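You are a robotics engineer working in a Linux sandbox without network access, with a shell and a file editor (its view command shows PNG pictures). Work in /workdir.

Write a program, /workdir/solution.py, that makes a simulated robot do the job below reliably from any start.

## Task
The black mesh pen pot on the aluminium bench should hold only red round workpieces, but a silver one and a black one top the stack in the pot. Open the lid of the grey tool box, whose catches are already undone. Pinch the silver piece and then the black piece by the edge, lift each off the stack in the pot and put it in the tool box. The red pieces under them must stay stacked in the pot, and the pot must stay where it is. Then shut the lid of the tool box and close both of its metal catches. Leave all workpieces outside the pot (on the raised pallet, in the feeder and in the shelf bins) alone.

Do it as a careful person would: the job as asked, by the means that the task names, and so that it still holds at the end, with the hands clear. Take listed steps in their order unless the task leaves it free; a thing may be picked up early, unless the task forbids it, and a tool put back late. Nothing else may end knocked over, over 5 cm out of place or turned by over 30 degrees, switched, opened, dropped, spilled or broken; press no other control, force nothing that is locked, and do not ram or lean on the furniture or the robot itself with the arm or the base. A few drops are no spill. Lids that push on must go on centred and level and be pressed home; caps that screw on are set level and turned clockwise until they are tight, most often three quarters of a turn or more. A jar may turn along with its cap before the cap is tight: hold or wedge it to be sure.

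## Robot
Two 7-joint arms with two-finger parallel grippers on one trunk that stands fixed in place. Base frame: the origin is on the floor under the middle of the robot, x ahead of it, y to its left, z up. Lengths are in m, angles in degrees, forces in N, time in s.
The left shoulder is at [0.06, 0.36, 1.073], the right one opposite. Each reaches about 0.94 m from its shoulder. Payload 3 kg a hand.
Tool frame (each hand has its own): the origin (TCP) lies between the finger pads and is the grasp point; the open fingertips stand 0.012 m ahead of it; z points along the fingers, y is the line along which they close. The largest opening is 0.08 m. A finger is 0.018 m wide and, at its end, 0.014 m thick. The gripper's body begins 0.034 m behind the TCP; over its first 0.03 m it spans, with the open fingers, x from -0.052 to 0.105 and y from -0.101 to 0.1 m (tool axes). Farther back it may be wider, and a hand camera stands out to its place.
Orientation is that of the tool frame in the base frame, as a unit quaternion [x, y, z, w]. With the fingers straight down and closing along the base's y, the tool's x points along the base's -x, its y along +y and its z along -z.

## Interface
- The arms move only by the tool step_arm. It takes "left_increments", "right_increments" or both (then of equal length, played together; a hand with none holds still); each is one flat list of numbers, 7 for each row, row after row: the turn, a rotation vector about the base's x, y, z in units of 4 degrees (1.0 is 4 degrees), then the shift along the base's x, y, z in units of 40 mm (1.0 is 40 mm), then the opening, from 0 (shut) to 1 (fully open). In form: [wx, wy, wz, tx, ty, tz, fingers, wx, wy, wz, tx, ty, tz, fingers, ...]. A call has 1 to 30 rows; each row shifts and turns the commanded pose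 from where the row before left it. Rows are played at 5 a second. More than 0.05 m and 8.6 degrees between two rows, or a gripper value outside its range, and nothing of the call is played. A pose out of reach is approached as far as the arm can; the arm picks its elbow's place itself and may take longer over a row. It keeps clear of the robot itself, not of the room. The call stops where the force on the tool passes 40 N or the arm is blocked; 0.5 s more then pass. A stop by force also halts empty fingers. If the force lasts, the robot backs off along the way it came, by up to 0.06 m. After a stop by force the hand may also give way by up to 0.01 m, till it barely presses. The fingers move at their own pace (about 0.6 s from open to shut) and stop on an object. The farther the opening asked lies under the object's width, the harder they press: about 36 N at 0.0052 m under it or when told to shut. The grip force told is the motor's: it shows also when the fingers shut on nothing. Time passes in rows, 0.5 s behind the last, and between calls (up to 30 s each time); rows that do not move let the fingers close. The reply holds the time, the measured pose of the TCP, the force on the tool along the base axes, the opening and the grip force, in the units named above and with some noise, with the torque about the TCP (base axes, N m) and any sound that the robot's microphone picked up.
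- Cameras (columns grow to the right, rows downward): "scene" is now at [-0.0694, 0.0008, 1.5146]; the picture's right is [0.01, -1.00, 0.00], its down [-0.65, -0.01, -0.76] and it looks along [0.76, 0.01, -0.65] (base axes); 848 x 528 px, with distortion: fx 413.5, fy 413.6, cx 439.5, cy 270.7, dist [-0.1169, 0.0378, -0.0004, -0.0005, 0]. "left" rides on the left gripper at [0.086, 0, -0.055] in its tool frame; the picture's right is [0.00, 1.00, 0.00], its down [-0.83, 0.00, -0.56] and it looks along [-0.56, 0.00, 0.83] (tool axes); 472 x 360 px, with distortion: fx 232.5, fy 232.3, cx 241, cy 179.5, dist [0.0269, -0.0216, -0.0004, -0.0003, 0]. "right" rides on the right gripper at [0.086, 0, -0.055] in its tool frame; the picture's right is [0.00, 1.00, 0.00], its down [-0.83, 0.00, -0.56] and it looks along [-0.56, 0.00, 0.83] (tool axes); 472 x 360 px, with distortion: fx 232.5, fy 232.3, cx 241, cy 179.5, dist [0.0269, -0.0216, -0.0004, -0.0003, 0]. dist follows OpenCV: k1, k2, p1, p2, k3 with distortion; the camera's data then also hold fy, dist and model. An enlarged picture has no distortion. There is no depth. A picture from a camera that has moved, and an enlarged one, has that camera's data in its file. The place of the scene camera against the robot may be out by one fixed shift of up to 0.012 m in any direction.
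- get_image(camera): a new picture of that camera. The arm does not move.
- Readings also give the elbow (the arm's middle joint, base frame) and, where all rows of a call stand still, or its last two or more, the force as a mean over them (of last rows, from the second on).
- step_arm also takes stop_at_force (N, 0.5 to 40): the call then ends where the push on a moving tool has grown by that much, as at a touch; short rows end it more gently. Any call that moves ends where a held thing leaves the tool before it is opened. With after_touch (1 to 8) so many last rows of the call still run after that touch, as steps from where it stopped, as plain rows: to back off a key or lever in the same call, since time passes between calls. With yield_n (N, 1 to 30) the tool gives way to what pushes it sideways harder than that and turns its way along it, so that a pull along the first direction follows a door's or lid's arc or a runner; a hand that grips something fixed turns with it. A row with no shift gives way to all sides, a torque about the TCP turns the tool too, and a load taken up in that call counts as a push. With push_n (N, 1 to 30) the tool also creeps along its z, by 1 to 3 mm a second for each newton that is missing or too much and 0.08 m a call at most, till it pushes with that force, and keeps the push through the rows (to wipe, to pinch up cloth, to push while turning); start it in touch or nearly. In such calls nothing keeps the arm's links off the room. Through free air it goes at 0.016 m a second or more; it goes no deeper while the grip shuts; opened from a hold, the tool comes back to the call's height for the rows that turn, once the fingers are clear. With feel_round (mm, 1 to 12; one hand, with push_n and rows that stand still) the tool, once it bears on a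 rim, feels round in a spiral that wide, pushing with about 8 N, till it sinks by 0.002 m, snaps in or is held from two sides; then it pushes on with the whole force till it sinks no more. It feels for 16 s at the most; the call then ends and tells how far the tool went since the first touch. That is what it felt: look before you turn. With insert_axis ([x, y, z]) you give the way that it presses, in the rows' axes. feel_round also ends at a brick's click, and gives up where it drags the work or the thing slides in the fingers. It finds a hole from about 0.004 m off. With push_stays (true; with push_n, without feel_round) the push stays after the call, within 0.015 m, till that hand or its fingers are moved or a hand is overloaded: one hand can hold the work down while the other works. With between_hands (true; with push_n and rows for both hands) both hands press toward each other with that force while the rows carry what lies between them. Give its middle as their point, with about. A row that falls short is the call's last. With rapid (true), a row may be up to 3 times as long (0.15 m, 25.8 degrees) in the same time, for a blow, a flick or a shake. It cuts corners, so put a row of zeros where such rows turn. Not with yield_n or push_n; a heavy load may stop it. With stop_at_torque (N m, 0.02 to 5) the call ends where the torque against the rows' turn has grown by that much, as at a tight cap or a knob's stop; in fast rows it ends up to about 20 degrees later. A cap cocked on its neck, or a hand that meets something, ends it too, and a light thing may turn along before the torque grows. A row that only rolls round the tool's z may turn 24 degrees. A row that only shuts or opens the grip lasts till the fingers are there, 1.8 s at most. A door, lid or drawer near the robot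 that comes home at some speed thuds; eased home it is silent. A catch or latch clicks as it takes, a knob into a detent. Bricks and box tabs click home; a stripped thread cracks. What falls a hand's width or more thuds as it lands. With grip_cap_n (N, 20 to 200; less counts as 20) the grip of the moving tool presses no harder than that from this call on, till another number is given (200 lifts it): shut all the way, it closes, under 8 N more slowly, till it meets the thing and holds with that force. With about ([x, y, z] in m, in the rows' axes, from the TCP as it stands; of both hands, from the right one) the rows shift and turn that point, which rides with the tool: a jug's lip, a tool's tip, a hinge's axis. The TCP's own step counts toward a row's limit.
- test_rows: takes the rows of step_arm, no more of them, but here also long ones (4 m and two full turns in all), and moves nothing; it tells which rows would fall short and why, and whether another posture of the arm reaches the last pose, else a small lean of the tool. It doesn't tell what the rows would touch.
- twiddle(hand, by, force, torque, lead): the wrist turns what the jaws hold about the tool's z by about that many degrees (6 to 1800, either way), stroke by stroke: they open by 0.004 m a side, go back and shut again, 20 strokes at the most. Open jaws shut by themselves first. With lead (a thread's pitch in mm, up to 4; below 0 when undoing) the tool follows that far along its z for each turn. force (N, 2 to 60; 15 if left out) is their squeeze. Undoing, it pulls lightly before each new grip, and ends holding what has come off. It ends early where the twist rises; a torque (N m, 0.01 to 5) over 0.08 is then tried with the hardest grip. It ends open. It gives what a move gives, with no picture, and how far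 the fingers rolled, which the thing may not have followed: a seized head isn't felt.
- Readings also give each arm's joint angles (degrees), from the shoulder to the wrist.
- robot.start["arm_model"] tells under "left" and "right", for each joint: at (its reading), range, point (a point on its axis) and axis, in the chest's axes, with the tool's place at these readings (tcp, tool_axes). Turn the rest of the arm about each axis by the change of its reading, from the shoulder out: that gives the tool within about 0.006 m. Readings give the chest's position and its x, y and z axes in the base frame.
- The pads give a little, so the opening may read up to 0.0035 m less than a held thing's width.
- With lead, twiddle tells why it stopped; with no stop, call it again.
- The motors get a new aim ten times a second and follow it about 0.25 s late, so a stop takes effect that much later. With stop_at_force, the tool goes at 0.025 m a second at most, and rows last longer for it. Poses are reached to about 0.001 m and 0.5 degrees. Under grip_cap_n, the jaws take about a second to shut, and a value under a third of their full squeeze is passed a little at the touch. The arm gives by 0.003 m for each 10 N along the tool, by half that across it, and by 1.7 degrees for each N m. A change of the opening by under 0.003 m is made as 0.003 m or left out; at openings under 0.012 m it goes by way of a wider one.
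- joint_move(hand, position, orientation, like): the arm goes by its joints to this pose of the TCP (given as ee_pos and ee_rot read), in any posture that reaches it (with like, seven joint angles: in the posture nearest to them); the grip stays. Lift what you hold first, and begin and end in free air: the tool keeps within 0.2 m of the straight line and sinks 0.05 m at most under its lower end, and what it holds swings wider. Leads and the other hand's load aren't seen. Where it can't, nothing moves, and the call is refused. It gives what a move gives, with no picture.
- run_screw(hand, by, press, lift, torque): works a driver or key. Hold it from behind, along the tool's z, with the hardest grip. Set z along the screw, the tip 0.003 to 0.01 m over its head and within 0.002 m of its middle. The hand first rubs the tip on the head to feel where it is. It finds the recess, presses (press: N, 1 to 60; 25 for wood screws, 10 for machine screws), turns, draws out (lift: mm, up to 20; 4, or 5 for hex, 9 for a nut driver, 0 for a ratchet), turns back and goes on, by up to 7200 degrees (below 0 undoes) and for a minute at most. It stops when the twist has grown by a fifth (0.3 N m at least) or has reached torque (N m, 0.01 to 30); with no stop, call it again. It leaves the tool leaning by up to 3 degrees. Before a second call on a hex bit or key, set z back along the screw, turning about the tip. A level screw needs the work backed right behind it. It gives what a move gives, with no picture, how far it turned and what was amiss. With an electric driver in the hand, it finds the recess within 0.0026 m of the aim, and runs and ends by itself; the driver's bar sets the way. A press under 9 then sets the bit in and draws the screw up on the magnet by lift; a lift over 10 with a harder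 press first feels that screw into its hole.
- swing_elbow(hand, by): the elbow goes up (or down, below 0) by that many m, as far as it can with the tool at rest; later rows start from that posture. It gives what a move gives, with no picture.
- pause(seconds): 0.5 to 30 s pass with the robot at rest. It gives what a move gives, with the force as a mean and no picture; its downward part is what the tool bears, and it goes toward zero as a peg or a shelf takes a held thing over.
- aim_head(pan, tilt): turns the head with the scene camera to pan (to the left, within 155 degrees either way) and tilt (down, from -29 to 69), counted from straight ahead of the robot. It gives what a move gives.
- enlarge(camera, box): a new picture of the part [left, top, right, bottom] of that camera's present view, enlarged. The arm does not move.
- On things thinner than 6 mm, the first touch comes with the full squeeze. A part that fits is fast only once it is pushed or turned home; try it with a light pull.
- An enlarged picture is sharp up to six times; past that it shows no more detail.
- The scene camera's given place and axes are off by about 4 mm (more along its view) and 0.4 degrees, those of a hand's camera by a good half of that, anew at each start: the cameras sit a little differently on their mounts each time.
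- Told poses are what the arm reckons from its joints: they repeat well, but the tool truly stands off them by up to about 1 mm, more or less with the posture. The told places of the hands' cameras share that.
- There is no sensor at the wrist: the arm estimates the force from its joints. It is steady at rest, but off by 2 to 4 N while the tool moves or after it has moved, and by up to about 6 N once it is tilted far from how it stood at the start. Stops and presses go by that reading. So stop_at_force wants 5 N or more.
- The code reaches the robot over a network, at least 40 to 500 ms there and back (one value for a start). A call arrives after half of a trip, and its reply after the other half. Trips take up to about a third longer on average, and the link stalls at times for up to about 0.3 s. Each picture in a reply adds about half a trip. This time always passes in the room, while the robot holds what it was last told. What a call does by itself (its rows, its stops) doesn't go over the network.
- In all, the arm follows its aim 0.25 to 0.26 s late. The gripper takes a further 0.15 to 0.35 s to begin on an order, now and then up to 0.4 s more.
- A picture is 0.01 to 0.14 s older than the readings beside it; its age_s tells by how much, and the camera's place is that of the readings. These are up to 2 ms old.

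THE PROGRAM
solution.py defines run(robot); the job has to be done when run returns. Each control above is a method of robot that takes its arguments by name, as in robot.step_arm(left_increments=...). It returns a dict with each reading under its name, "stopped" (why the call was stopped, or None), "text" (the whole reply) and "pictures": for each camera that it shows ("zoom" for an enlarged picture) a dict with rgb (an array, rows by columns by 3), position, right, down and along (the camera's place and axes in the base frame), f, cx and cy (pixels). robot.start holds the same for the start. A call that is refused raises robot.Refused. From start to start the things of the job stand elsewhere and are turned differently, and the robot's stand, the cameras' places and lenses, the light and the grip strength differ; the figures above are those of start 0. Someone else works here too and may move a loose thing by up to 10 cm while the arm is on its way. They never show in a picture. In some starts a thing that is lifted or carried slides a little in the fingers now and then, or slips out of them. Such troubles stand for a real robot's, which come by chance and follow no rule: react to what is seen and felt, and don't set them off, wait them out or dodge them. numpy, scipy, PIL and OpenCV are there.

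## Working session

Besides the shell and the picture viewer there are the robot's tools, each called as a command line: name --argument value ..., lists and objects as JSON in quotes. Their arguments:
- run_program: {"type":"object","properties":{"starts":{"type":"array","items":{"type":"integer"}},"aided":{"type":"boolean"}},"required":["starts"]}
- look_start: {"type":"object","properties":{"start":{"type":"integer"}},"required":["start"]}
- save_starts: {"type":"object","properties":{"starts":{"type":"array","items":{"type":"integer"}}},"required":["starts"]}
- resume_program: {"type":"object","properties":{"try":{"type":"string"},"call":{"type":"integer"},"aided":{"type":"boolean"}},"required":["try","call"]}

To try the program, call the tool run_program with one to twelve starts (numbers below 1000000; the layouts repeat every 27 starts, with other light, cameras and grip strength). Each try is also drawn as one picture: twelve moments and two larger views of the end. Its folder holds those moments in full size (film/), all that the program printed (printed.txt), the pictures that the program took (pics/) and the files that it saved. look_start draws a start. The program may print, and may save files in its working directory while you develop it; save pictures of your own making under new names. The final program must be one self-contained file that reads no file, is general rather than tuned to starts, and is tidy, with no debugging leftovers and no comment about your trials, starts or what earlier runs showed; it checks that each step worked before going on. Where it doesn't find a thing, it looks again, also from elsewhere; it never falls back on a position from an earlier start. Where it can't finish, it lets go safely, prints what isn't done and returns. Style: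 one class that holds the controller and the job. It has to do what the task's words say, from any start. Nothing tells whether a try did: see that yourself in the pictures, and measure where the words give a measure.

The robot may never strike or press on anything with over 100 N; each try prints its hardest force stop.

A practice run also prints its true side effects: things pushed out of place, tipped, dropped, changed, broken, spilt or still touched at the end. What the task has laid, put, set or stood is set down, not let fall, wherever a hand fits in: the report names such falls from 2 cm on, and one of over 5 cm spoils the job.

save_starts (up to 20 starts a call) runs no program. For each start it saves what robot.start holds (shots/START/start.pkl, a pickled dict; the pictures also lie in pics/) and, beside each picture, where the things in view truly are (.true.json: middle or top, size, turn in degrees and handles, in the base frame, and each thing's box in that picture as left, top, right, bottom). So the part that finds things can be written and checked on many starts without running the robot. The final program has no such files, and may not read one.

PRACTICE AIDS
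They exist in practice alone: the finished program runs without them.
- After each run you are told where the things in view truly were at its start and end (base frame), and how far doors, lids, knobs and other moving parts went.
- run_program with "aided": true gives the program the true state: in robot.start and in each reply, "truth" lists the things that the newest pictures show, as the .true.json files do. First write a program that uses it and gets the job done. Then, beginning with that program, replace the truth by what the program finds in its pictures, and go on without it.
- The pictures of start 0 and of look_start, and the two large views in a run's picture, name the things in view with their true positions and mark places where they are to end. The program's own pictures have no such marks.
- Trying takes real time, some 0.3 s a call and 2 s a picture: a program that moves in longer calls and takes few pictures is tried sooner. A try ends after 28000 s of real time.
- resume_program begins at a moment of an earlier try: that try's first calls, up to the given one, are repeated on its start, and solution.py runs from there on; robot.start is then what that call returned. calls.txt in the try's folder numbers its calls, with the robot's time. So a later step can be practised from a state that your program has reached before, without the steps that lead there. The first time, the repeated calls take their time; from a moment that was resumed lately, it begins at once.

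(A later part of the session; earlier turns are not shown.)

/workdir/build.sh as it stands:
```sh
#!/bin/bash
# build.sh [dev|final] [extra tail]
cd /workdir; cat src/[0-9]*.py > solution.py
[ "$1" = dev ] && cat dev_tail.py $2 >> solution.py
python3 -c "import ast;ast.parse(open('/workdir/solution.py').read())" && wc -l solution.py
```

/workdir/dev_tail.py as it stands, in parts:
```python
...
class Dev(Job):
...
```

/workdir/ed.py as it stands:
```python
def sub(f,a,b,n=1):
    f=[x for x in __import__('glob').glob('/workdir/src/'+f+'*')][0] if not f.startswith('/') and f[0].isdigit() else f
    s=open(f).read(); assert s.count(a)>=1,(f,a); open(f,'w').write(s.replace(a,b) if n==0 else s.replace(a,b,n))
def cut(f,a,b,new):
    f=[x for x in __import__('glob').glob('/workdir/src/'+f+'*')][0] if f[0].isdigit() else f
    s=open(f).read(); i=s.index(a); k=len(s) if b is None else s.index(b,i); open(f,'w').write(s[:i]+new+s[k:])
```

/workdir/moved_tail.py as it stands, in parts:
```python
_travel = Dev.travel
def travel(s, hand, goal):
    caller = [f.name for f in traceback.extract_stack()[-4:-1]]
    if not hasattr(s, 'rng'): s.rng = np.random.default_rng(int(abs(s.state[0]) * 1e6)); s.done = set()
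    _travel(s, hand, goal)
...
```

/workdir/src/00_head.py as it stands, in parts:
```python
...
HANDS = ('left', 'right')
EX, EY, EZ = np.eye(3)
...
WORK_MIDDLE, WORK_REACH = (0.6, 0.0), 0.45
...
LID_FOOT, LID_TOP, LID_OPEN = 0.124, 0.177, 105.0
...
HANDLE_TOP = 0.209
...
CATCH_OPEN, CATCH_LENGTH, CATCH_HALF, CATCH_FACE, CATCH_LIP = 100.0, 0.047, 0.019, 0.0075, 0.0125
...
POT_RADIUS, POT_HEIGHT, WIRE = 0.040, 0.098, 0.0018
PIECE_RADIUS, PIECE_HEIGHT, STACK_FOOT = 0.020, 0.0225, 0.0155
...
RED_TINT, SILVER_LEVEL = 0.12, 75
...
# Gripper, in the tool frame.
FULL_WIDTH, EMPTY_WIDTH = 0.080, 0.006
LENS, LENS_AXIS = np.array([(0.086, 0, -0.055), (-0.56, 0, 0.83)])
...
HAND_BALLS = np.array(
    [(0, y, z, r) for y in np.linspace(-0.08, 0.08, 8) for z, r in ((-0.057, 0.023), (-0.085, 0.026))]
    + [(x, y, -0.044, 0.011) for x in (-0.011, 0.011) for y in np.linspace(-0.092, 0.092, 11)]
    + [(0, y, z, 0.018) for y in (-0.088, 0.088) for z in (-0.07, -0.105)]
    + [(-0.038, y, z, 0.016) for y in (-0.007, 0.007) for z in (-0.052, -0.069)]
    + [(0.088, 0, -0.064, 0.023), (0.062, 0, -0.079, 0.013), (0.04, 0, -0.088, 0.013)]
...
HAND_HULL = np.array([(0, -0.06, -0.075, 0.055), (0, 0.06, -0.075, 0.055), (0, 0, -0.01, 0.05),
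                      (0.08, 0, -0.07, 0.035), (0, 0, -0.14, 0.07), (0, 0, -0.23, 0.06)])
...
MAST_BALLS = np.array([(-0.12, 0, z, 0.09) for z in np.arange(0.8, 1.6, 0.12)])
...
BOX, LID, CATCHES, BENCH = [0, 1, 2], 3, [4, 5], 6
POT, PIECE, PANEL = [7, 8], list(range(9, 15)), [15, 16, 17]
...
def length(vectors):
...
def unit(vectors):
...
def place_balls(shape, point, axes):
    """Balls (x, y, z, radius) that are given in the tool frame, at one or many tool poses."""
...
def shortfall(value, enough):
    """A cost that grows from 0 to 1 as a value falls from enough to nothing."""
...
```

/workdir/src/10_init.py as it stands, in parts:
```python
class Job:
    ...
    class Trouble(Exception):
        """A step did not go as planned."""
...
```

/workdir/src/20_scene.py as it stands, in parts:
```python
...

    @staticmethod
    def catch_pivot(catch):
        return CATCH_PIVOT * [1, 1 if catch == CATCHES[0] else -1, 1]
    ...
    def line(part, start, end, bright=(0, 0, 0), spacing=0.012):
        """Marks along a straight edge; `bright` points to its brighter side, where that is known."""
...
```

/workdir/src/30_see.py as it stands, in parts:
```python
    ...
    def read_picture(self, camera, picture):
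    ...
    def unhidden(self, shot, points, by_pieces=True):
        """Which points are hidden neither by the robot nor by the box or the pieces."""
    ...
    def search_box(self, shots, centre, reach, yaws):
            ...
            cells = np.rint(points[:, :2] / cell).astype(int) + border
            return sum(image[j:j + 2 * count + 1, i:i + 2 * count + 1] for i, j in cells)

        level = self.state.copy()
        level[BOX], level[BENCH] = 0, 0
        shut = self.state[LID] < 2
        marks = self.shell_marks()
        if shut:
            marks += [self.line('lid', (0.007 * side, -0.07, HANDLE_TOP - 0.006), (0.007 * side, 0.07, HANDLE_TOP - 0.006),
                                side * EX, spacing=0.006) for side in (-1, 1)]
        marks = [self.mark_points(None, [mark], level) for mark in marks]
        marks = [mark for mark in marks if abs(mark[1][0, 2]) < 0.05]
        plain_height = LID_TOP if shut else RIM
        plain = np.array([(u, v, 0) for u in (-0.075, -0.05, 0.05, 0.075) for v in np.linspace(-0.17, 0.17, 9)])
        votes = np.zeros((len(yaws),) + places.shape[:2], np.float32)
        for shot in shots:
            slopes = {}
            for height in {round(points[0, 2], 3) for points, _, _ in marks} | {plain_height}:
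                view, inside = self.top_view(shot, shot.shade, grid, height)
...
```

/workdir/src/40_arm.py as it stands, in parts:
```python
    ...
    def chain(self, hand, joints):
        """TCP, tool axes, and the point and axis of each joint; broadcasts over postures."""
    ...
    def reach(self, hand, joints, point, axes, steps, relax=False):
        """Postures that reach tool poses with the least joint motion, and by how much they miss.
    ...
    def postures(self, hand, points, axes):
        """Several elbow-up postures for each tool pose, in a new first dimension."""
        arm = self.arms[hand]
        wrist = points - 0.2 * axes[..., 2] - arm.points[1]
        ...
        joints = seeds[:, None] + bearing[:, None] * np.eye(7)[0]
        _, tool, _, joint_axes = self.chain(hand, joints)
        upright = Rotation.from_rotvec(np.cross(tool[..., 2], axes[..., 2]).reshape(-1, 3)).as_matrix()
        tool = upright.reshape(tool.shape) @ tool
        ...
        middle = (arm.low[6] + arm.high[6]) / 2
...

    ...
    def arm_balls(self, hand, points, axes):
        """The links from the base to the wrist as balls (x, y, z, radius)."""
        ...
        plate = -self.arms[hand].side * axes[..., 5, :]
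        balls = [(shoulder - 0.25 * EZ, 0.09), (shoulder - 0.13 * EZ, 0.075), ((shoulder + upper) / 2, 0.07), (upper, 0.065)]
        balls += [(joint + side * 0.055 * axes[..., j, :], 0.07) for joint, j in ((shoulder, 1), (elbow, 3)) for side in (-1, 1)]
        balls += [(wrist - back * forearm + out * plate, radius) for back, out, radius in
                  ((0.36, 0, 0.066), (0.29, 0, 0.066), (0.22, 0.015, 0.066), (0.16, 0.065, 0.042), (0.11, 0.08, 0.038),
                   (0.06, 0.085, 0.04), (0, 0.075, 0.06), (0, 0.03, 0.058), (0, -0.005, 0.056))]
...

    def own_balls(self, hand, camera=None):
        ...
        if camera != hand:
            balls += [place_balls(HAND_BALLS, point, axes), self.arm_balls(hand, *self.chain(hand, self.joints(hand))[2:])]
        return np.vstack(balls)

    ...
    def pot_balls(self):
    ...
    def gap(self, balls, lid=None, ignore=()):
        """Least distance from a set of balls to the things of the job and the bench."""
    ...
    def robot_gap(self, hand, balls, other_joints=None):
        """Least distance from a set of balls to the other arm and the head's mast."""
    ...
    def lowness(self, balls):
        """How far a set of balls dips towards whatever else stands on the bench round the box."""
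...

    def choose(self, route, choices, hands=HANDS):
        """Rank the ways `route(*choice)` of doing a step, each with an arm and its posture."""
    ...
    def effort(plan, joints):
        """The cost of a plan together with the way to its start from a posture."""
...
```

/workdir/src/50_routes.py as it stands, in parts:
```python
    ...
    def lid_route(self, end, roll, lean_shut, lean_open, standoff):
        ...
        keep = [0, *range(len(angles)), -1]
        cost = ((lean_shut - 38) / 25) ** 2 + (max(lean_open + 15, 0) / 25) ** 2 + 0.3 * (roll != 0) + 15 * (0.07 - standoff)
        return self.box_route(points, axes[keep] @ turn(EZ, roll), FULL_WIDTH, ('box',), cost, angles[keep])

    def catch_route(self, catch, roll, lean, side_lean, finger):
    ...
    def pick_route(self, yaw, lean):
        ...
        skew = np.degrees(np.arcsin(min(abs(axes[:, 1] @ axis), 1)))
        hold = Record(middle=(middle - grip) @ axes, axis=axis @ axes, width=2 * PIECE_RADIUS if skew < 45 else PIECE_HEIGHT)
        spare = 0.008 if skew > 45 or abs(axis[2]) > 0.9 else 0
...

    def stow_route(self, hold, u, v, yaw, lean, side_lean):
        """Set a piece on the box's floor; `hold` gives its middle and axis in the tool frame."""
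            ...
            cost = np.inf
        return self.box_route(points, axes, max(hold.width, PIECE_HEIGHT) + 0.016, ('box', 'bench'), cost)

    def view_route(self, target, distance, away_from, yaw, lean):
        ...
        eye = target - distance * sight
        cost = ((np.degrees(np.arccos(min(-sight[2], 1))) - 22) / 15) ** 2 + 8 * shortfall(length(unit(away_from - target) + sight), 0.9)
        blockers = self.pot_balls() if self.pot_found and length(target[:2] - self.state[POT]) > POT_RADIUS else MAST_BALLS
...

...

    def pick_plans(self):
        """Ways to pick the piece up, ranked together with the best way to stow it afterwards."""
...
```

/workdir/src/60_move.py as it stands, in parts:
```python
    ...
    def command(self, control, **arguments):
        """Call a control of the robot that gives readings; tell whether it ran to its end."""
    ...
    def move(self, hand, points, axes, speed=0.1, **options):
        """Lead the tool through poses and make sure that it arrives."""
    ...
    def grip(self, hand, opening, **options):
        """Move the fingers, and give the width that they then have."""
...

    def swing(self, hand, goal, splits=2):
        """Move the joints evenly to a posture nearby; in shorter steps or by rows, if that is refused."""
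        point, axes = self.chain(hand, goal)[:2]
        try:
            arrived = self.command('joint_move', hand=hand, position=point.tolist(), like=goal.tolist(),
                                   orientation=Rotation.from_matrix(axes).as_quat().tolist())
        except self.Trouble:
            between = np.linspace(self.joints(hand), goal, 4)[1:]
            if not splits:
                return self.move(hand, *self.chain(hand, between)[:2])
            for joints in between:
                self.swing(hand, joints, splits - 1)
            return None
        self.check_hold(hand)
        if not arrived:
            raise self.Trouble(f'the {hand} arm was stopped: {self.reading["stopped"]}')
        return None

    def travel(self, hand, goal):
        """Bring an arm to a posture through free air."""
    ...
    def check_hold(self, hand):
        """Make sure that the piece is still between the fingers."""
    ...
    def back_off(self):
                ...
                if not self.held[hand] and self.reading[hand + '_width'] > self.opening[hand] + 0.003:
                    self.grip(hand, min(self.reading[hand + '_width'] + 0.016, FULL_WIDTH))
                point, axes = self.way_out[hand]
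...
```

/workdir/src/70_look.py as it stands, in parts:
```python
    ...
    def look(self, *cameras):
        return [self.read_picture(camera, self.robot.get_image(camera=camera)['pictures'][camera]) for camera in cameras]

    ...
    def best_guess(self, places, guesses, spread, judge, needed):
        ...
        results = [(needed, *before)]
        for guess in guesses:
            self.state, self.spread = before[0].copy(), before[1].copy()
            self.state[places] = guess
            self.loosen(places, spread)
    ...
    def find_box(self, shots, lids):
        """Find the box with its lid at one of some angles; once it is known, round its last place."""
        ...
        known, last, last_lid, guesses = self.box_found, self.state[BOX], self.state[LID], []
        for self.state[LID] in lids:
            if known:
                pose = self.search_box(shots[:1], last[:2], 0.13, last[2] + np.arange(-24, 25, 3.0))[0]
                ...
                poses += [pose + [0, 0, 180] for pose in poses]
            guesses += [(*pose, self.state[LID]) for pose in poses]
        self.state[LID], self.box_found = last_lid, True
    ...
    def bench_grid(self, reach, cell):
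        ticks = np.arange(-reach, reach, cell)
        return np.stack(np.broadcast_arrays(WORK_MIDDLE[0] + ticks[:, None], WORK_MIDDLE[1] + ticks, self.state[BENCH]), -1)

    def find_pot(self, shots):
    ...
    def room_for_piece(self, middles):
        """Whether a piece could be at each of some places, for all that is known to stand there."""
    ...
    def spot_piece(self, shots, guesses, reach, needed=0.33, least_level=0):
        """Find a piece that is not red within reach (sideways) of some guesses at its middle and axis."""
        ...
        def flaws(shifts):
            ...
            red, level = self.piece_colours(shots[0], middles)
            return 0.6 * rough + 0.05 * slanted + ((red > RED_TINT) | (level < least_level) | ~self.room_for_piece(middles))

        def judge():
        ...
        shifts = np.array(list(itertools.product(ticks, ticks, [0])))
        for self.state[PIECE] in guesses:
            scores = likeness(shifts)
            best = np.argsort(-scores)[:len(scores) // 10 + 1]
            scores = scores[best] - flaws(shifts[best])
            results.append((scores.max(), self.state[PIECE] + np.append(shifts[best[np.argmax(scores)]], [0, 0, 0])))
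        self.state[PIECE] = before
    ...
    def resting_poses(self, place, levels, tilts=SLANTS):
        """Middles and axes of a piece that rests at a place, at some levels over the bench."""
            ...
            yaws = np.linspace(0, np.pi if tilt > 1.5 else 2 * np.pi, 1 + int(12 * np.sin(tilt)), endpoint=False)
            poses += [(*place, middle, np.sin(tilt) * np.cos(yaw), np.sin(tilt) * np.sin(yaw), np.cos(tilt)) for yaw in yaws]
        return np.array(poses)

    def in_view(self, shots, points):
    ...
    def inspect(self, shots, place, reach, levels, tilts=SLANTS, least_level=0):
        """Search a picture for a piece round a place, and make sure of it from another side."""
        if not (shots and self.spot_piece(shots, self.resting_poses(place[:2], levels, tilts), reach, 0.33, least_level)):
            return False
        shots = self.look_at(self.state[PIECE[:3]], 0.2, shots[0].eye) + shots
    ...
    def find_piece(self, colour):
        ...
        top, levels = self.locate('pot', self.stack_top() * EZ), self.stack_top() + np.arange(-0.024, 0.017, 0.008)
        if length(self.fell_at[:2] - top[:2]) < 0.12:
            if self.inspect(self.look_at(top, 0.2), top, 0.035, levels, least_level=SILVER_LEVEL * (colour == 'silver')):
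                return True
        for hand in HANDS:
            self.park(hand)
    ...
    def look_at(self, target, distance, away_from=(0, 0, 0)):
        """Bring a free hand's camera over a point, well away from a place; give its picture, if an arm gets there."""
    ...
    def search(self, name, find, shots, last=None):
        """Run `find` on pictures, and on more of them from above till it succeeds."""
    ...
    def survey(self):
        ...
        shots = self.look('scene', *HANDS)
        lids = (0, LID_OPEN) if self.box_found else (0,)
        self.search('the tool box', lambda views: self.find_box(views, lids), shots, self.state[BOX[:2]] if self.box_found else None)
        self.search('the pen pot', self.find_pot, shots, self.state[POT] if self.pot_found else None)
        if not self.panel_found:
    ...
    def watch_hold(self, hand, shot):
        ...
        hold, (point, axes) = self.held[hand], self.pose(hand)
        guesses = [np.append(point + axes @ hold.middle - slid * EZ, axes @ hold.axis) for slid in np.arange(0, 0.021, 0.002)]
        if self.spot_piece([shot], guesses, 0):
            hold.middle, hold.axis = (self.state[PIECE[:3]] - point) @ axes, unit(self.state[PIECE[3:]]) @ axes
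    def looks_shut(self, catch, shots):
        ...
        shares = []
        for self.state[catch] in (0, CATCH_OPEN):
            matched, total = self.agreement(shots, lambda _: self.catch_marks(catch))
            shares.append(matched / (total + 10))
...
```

```bash
cd /workdir && cp -r src src_v2 && python3 - <<'EOF'
import sys; sys.path.insert(0,'/workdir')
from ed import *
sub('30', """            marks += [self.line('lid', (0.007 * side, -0.07, HANDLE_TOP - 0.006), (0.007 * side, 0.07, HANDLE_TOP - 0.006),
                                side * EX, spacing=0.006) for side in (-1, 1)]
""", """            bar = np.array([(0.007, -0.07, HANDLE_TOP - 0.006), (0.007, 0.07, HANDLE_TOP - 0.006)])
            marks += [self.line('lid', *bar * [side, 1, 1], side * EX, spacing=0.006) for side in (-1, 1)]
""")
sub('40', """        balls = [(shoulder - 0.25 * EZ, 0.09), (shoulder - 0.13 * EZ, 0.075), ((shoulder + upper) / 2, 0.07), (upper, 0.065)]
        balls += [(joint + side * 0.055 * axes[..., j, :], 0.07) for joint, j in ((shoulder, 1), (elbow, 3)) for side in (-1, 1)]
""", """        balls = [(shoulder - 0.25 * EZ, 0.09), (shoulder - 0.13 * EZ, 0.075),
                 ((shoulder + upper) / 2, 0.07), (upper, 0.065)]
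        balls += [(points[..., j, :] + side * 0.055 * axes[..., j, :], 0.07) for j in (1, 3) for side in (-1, 1)]
""")
sub('40', """            balls += [place_balls(HAND_BALLS, point, axes), self.arm_balls(hand, *self.chain(hand, self.joints(hand))[2:])]
""", """            balls.append(place_balls(HAND_BALLS, point, axes))
            balls.append(self.arm_balls(hand, *self.chain(hand, self.joints(hand))[2:]))
""")
sub('40', "        _, tool, _, joint_axes = self.chain(hand, joints)\n", "        tool = self.chain(hand, joints)[1]\n")
cut('40', "    def choose(self, route", "    @staticmethod\n    def effort", '''    def joint_paths(self, hand, points, axes):
        """Joint angles along routes, how near they come to the joints' ends, and which route each path is of."""
        arm, middle = self.arms[hand], points.shape[1] // 2
        joints, miss = self.postures(hand, points[:, middle], axes[:, middle])
        seeds, routes = np.nonzero(miss < 0.002)
        paths = np.repeat(joints[seeds, routes][:, None], points.shape[1], 1)
        miss = np.zeros(paths.shape[:2])
        for k in [*range(middle - 1, -1, -1), *range(middle + 1, points.shape[1])] if len(routes) else ():
            neighbour = paths[:, k + np.sign(middle - k)]
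            paths[:, k], miss[:, k] = self.reach(hand, neighbour, points[routes, k], axes[routes, k], 3)
        margins = np.minimum(paths - arm.low, arm.high - paths).min((1, 2))
        good = (miss.max(1) < 0.001) & (margins > 3)
        return paths[good], margins[good], routes[good]

    def choose(self, route, choices, hands=HANDS):
        """Rank the ways `route(*choice)` of doing a step, each with an arm and its posture."""
        ways = [route(*choice) for choice in choices]
        lid, touches = ways[0].lid, ways[0].touches
        points, axes = np.array([way.points for way in ways]), np.array([way.axes for way in ways])
        hand_balls = place_balls(HAND_BALLS, points, axes)
        finger_balls = np.array([self.finger_balls(way.points, way.axes, way.opening) for way in ways])
        gaps = np.minimum(self.gap(hand_balls, lid), self.gap(finger_balls, lid, touches)).min(1)
        costs = np.array([way.cost for way in ways]) + 4 * shortfall(gaps, 0.022) + 25 * self.lowness(hand_balls).max(1)
        free, plans = np.flatnonzero((gaps > 0.003) & np.isfinite(costs)), []
        for hand in hands if len(free) else ():
            paths, margins, routes = self.joint_paths(hand, points[free], axes[free])
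            if not len(paths):
                continue
            tcp, tool, joint_points, joint_axes = self.chain(hand, paths)
            links = self.arm_balls(hand, joint_points, joint_axes)[..., 2:, :]
            hull = np.concatenate([links, place_balls(HAND_HULL, tcp, tool)], -2)
            link_gaps, own_gaps = self.gap(links, lid).min(1), self.robot_gap(hand, hull[:, ::2]).min(1)
            total = (costs[free[routes]] + 3 * shortfall(margins, 22) + 4 * shortfall(link_gaps, 0.06)
                     + 4 * shortfall(own_gaps, 0.08) + 25 * self.lowness(links[..., 2:, :]).max(1)
                     + 0.002 * np.abs(np.diff(paths, axis=1)).sum((1, 2)))
            for failed in self.failed_plans:
                total += 3 * (failed.hand == hand) * shortfall(np.abs(paths[:, 0] - failed.path[0]).max(1), 50)
            plans += [Record(hand=hand, choice=choices[free[routes[i]]], path=paths[i], cost=total[i])
                      for i in np.flatnonzero((link_gaps > 0.012) & (own_gaps > 0.02))]
        return sorted(plans, key=lambda plan: self.effort(plan, self.joints(plan.hand)))

''')
sub('50', """        cost = ((lean_shut - 38) / 25) ** 2 + (max(lean_open + 15, 0) / 25) ** 2 + 0.3 * (roll != 0) + 15 * (0.07 - standoff)
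""", """        cost = ((lean_shut - 38) / 25) ** 2 + (max(lean_open + 15, 0) / 25) ** 2
        cost += 0.3 * (roll != 0) + 15 * (0.07 - standoff)
""")
cut('50', "        hold = Record(middle=(middle - grip) @ axes", "    def stow_route", '''        width = 2 * PIECE_RADIUS if skew < 45 else PIECE_HEIGHT
        spare = 0.008 if skew > 45 or abs(axis[2]) > 0.9 else 0
        return Record(points=np.array(points), axes=np.array([axes] * len(points)), opening=width + FINGER_PLAY,
                      touches=('pot', 'bench') if in_pot else ('bench',), lid=None,
                      cost=(lean / 14) ** 2 + (min(skew, 93 - skew) / 6) ** 2,
                      hold=Record(middle=(middle - grip) @ axes, axis=axis @ axes, width=width),
                      early=max(middle[2] + spare - grip[2] - lowest, 0.004),
                      on_rim=in_pot and rest > middle[2] - 0.008)

''')
sub('50', "max(hold.width, PIECE_HEIGHT) + 0.016", "max(hold.width, PIECE_HEIGHT) + FINGER_PLAY")
sub('80', "max(hold.width, PIECE_HEIGHT) + 0.016", "max(hold.width, PIECE_HEIGHT) + FINGER_PLAY")
sub('60', "_width'] + 0.016, FULL", "_width'] + FINGER_PLAY, FULL")
sub('00', "FULL_WIDTH, EMPTY_WIDTH = 0.080, 0.006", "FULL_WIDTH, EMPTY_WIDTH, FINGER_PLAY = 0.080, 0.006, 0.016")
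cut('50', "        cost = ((np.degrees(np.arccos(min(-sight[2], 1)))", "    def pick_plans", '''        slant = np.degrees(np.arccos(min(-sight[2], 1)))
        cost = ((slant - 22) / 15) ** 2 + 8 * shortfall(length(unit(away_from - target) + sight), 0.9)
        beside_pot = self.pot_found and length(target[:2] - self.state[POT]) > POT_RADIUS
        view = Record(eye=eye, robot=self.pot_balls() if beside_pot else MAST_BALLS)
        return Record(points=(eye - axes @ LENS)[None], axes=axes[None], opening=FULL_WIDTH, touches=(), lid=None,
                      cost=cost if self.unhidden(view, target[None], False)[0] else np.inf)

    def lid_plans(self, end):
        leans_shut, leans_open = (22, 28, 34, 41, 50), (-50, -35, -20, -5, 8, 18)
        choices = itertools.product([end], (0, 180), leans_shut, leans_open, (0.07, 0.04))
        return self.choose(self.lid_route, list(choices))

    def catch_plans(self, catch):
        rolls = (0, 180, 90, -90, 35, -35, 145, -145)
        choices = itertools.product([catch], rolls, (28, 34, 41, 50), range(-48, 49, 16), (0, -1, 1))
        return self.choose(self.catch_route, list(choices))

    def view_plans(self, target, distance, away_from):
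        choices = itertools.product([target], [distance], [away_from], range(0, 360, 20), range(-40, 21, 10))
        return self.choose(self.view_route, list(choices), [hand for hand in HANDS if not self.held[hand]])

    def stow_plans(self, hand, hold):
        us, vs = (-0.055, -0.04, -0.025, -0.01, 0.01, 0.025, 0.04), (-0.075, -0.03, 0.03, 0.075)
        choices = itertools.product([hold], us, vs, (0, 180), range(-24, 25, 8), (0, -14, 14))
        return self.choose(self.stow_route, list(choices), [hand])

''')
sub('70', "        return [self.read_picture(camera, self.robot.get_image(camera=camera)['pictures'][camera]) for camera in cameras]",
 "        return [self.read_picture(name, self.robot.get_image(camera=name)['pictures'][name]) for name in cameras]")
sub('70', """        ticks = np.arange(-reach, reach, cell)
        return np.stack(np.broadcast_arrays(WORK_MIDDLE[0] + ticks[:, None], WORK_MIDDLE[1] + ticks, self.state[BENCH]), -1)
""", """        xs, ys = np.add.outer(WORK_MIDDLE, np.arange(-reach, reach, cell))
        return np.stack(np.broadcast_arrays(xs[:, None], ys, self.state[BENCH]), -1)
""")
sub('70', """            return 0.6 * rough + 0.05 * slanted + ((red > RED_TINT) | (level < least_level) | ~self.room_for_piece(middles))
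""", """            ruled_out = (red > RED_TINT) | (level < least_level) | ~self.room_for_piece(middles)
            return 0.6 * rough + 0.05 * slanted + ruled_out
""")
sub('70', """            poses += [(*place, middle, np.sin(tilt) * np.cos(yaw), np.sin(tilt) * np.sin(yaw), np.cos(tilt)) for yaw in yaws]
""", """            poses += [(*place, middle, np.sin(tilt) * np.cos(yaw), np.sin(tilt) * np.sin(yaw), np.cos(tilt))
                      for yaw in yaws]
""")
sub('70', """        if not (shots and self.spot_piece(shots, self.resting_poses(place[:2], levels, tilts), reach, 0.33, least_level)):
""", """        guesses = self.resting_poses(place[:2], levels, tilts)
        if not (shots and self.spot_piece(shots, guesses, reach, least_level=least_level)):
""")
sub('70', """        if length(self.fell_at[:2] - top[:2]) < 0.12:
            if self.inspect(self.look_at(top, 0.2), top, 0.035, levels, least_level=SILVER_LEVEL * (colour == 'silver')):
                return True
""", """        near_pot, least_level = length(self.fell_at[:2] - top[:2]) < 0.12, SILVER_LEVEL * (colour == 'silver')
        if near_pot and self.inspect(self.look_at(top, 0.2), top, 0.035, levels, least_level=least_level):
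            return True
""")
sub('70', """        lids = (0, LID_OPEN) if self.box_found else (0,)
        self.search('the tool box', lambda views: self.find_box(views, lids), shots, self.state[BOX[:2]] if self.box_found else None)
""", """        lids, last = ((0, LID_OPEN), self.state[BOX[:2]]) if self.box_found else ((0,), None)
        self.search('the tool box', lambda views: self.find_box(views, lids), shots, last)
""")
sub('70', """        guesses = [np.append(point + axes @ hold.middle - slid * EZ, axes @ hold.axis) for slid in np.arange(0, 0.021, 0.002)]
""", """        middle, axis = point + axes @ hold.middle, axes @ hold.axis
        guesses = [np.append(middle - slid * EZ, axis) for slid in np.arange(0, 0.021, 0.002)]
""")
sub('70', "        for self.state[LID] in lids:\n", "        for lid in lids:\n            self.state[LID] = lid\n")
sub('70', "guesses += [(*pose, self.state[LID]) for pose in poses]", "guesses += [(*pose, lid) for pose in poses]")
sub('70', """        for self.state[PIECE] in guesses:
""", """        for guess in guesses:
            self.state[PIECE] = guess
""")
sub('70', "results.append((scores.max(), self.state[PIECE] + np.append(shifts[best[np.argmax(scores)]], [0, 0, 0])))", "results.append((scores.max(), guess + np.append(shifts[best[np.argmax(scores)]], [0, 0, 0])))")
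sub('70', "        for self.state[catch] in (0, CATCH_OPEN):\n", "        for angle in (0, CATCH_OPEN):\n            self.state[catch] = angle\n")
cut('60', "    def swing(self, hand", "    def travel(", '''    def swing(self, hand, goal, splits=2):
        """Move the joints evenly to a posture nearby; in shorter steps or by rows, if that is refused."""
        point, axes = self.chain(hand, goal)[:2]
        try:
            arrived = self.command('joint_move', hand=hand, position=point.tolist(), like=goal.tolist(),
                                   orientation=Rotation.from_matrix(axes).as_quat().tolist())
        except self.Trouble:
            between = np.linspace(self.joints(hand), goal, 4)[1:]
            if splits:
                for joints in between:
                    self.swing(hand, joints, splits - 1)
            else:
                self.move(hand, *self.chain(hand, between)[:2])
        else:
            self.check_hold(hand)
            if not arrived:
                raise self.Trouble(f'the {hand} arm was stopped: {self.reading["stopped"]}')

''')
EOF
awk 'length>120{print FILENAME":"FNR": "$0}' src/*.py; ./build.sh final; cat plandev.py | head -60
```

```text
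1450 solution.py
import pickle,json,time,sys,glob
src=''.join(open(f).read() for f in sorted(glob.glob('src/[0-9]*.py')))
def log(*a): print(*a)
exec(src)
def truth(s):
    th={}
    for c in ['scene','left','right']:
        for t in json.load(open(f'shots/{s}/pics/000_{c}.true.json'))['things']: th[t['name']]=t
    a=np.array(th['tool box lid']['pivot'])-th['tool box lid']['handles'][0]; yaw=np.degrees(np.arctan2(a[1],a[0]))
    return np.array([*th['tool box lid']['centre'][:2],yaw]),np.array(th['round workpiece']['centre'][:2])
def setq(j,h,q):
    j.reading[h+'_joint angles']=q; p,R=j.chain(h,q)[:2]; j.reading[h+'_ee_pos']=p; j.reading[h+'_ee_rot']=Rotation.from_matrix(R).as_quat()
def trial(s,box=None,pot=None,quiet=False):
    d=pickle.load(open(f'shots/{s}/start.pkl','rb')); j=Job(Record(start=d)); tb,tp=truth(s)
    j.state[BOX]=tb if box is None else box; j.state[POT]=tp if pot is None else pot; j.box_found=j.pot_found=True
    a=-45 if s in(3,20) else 0; j.state[PANEL]=[*(tp+(turn(EZ,a)@[0.338,-0.382,0])[:2]),a]; j.panel_found=True
    for h in HANDS: setq(j,h,j.rest[h])
    out=[];t=time.time();worst=[0]
    def go(name,plans,route,skip):
        if not plans: out.append(name+' NONE'); worst[0]=99; return None
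        p=plans[0]; o=HANDS[p.hand=='left']; n=0
        try:
            if abs(j.joints(o)-j.rest[o]).max()>1: j.find_path(o,j.rest[o]); setq(j,o,j.rest[o])
            n=len(j.find_path(p.hand,p.path[0]))-1
        except Job.Trouble: n='NOPATH'; worst[0]=99
        setq(j,p.hand,p.path[-1]); worst[0]=max(worst[0],p.cost)
        out.append(f"{name} {p.hand[0].upper()} {p.cost:.1f} ({','.join('%g'%round(c,3 if abs(c)<1 else 0) for c in p.choice[skip:])}) {n} {np.round(p.info).astype(int).tolist()}"); return p
    go('open',j.lid_plans(104),j.lid_route,1); j.state[LID]=105
    for name in 'sb':
        j.state[PIECE]=j.stack_piece()
        p=go('pick',j.pick_plans(),j.pick_route,0)
        if p is None: continue
        r=j.pick_route(*p.choice); h=p.hand; j.held[h]=r.hold; j.stacked-=1; q=j.joints(h)
        p=go('stow',j.stow_plans(h,r.hold),j.stow_route,1); j.held[h]=None
        if p: w=j.stow_route(*p.choice); j.stowed[name]=(w.points[-1]+w.axes[-1]@r.hold.middle)[:2]; setq(j,h,p.path[0]); out[-1]+=' dq%d'%abs(q-p.path[0]).max()
    go('shut',j.lid_plans(0),j.lid_route,1); j.state[LID]=0
    for c in CATCHES: go('catch',j.catch_plans(c),j.catch_route,1); j.state[c]=0
    if not quiet: print(s,'%.0fs'%(time.time()-t),' | '.join(out),flush=True)
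    return worst[0],out
if __name__=='__main__':
    for s in map(int,sys.argv[1:] or range(27)): trial(s)
```

```bash
cd /workdir && export OMP_NUM_THREADS=1 && sed -i 's/ {np.round(p.info).astype(int).tolist()}//' plandev.py && python3 plandev.py 0 3 20 | cut -c1-400; cat > putback_tail.py <<'EOF'


_stow_piece = Dev.stow_piece
def stow_piece(s, colour, hand):
    if colour == 'black':
        _plans = s.stow_plans(hand, s.held[hand]); s.travel(hand, _plans[0].path[0]); raise s.Trouble('test: no way')
    _stow_piece(s, colour, hand)
Dev.stow_piece = stow_piece
EOF
./build.sh dev putback_tail.py
```

```text
0 10s open R 1.6 (0,50,-5,0.07) 1 | pick L 3.6 (260,8) 1 | stow L 1.7 (-0.04,0.03,180,8,0) 3 dq94 | pick L 3.0 (280,8) 2 | stow L 1.3 (0.025,0.075,0,0,0) 3 dq131 | shut R 1.4 (0,50,-5,0.07) 1 | catch R 2.9 (0,41,16,0) 1 | catch R 1.2 (0,34,0,0) 1
3 8s open R 1.1 (180,34,-5,0.07) 2 | pick L 7.7 (340,24) 1 | stow L 3.9 (0.04,0.075,0,8,0) 2 dq16 | pick L 7.7 (340,24) 2 | stow L 2.7 (-0.04,-0.075,180,16,0) 2 dq179 | shut R 1.1 (180,34,-5,0.07) 1 | catch R 1.3 (-145,41,0,0) 1 | catch R 1.4 (-145,41,0,0) 2
20 10s open R 1.5 (180,34,-5,0.07) 2 | pick L 2.4 (270,8) 1 | stow L 1.6 (-0.04,-0.03,180,8,0) 3 dq73 | pick L 1.8 (190,0) 3 | stow L 1.3 (-0.025,0.075,180,0,0) 3 dq37 | shut R 1.8 (180,34,-5,0.07) 1 | catch R 1.5 (145,41,0,0) 1 | catch L 1.9 (145,34,0,0) 2
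1570 solution.py
```

run_program --starts '[0]' --aided true

```text
start 0: the program ran to its end; ended at 192 s after 122 calls; force stops 0; side effects: none; picture: runs/024_start0/film.png
truly, at the start (base frame, m): tool box lid middle [0.564, -0.193, 0.946], turned to -0.0 degrees (shut 0.0, open 105.0); round workpiece middle [0.58, 0.16, 0.897], turned -90.0 degrees; tool box middle [0.563, -0.195, 0.841], turned 62.0 degrees; round workpiece middle [0.58, 0.16, 0.874], turned -90.0 degrees; tool box left catch middle [0.404, -0.254, 0.861], turned to 100.0 degrees (shut 0.0, open 100.0); tool box right catch middle [0.6, -0.361, 0.861], turned to 100.0 degrees (shut 0.0, open 100.0); round workpiece middle [0.58, 0.16, 0.852], turned -90.0 degrees
truly, at the end (base frame, m): tool box lid middle [0.646, -0.042, 0.994], turned to 105.0 degrees (shut 0.0, open 105.0); round workpiece middle [0.48, -0.19, 0.795], turned -89.0 degrees; tool box middle [0.562, -0.194, 0.841], turned 61.0 degrees; round workpiece middle [0.58, 0.16, 0.874], turned -91.0 degrees; tool box left catch middle [0.402, -0.252, 0.861], turned to 100.0 degrees (shut 0.0, open 100.0); tool box right catch middle [0.598, -0.36, 0.861], turned to 100.0 degrees (shut 0.0, open 100.0); round workpiece middle [0.58, 0.16, 0.852], turned -90.0 degrees
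truly, parts that move: tool box lid turns from 0 (shut) to 105 (open) degrees: -0 at the start, -0 to 105 on the way, 105 at the end; tool box left catch turns from 0 (shut) to 100 (open) degrees: 100 at the start, 100 to 100 on the way, 100 at the end; tool box right catch turns from 0 (shut) to 100 (open) degrees: 100 at the start, 100 to 100 on the way, 100 at the end; emergency stop button slides from 0 (shut) to 6 (open) mm: 0 at the start, 0 to 0 on the way, 0 at the end; main switch turns from 0 (shut) to 90 (open) degrees: 0 at the start, 0 to 0 on the way, 0 at the end; clip handle turns from -1 (shut) to 23 (open) degrees: -1.1 at the start, -1.1 to -1.1 on the way, -1.1 at the end; top bench drawer unit drawer slides from 0 (shut) to 455 (open) mm: 0 at the start, 0 to 0 on the way, 0 at the end; FEED key slides from 0 (shut) to 2 (open) mm: -0 at the start, -0 to -0 on the way, -0 at the end
While trying to put the black piece in the box: test: no way.
While trying to put the black piece in the box: test: no way.
While trying to put the black piece in the box: test: no way.
While trying to put the black piece in the box: test: no way.
Not done: put the black piece in the box; shut the lid; close the left catch; close the right catch.
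```

```bash
cd /workdir && ./build.sh dev
```

```text
1562 solution.py
```

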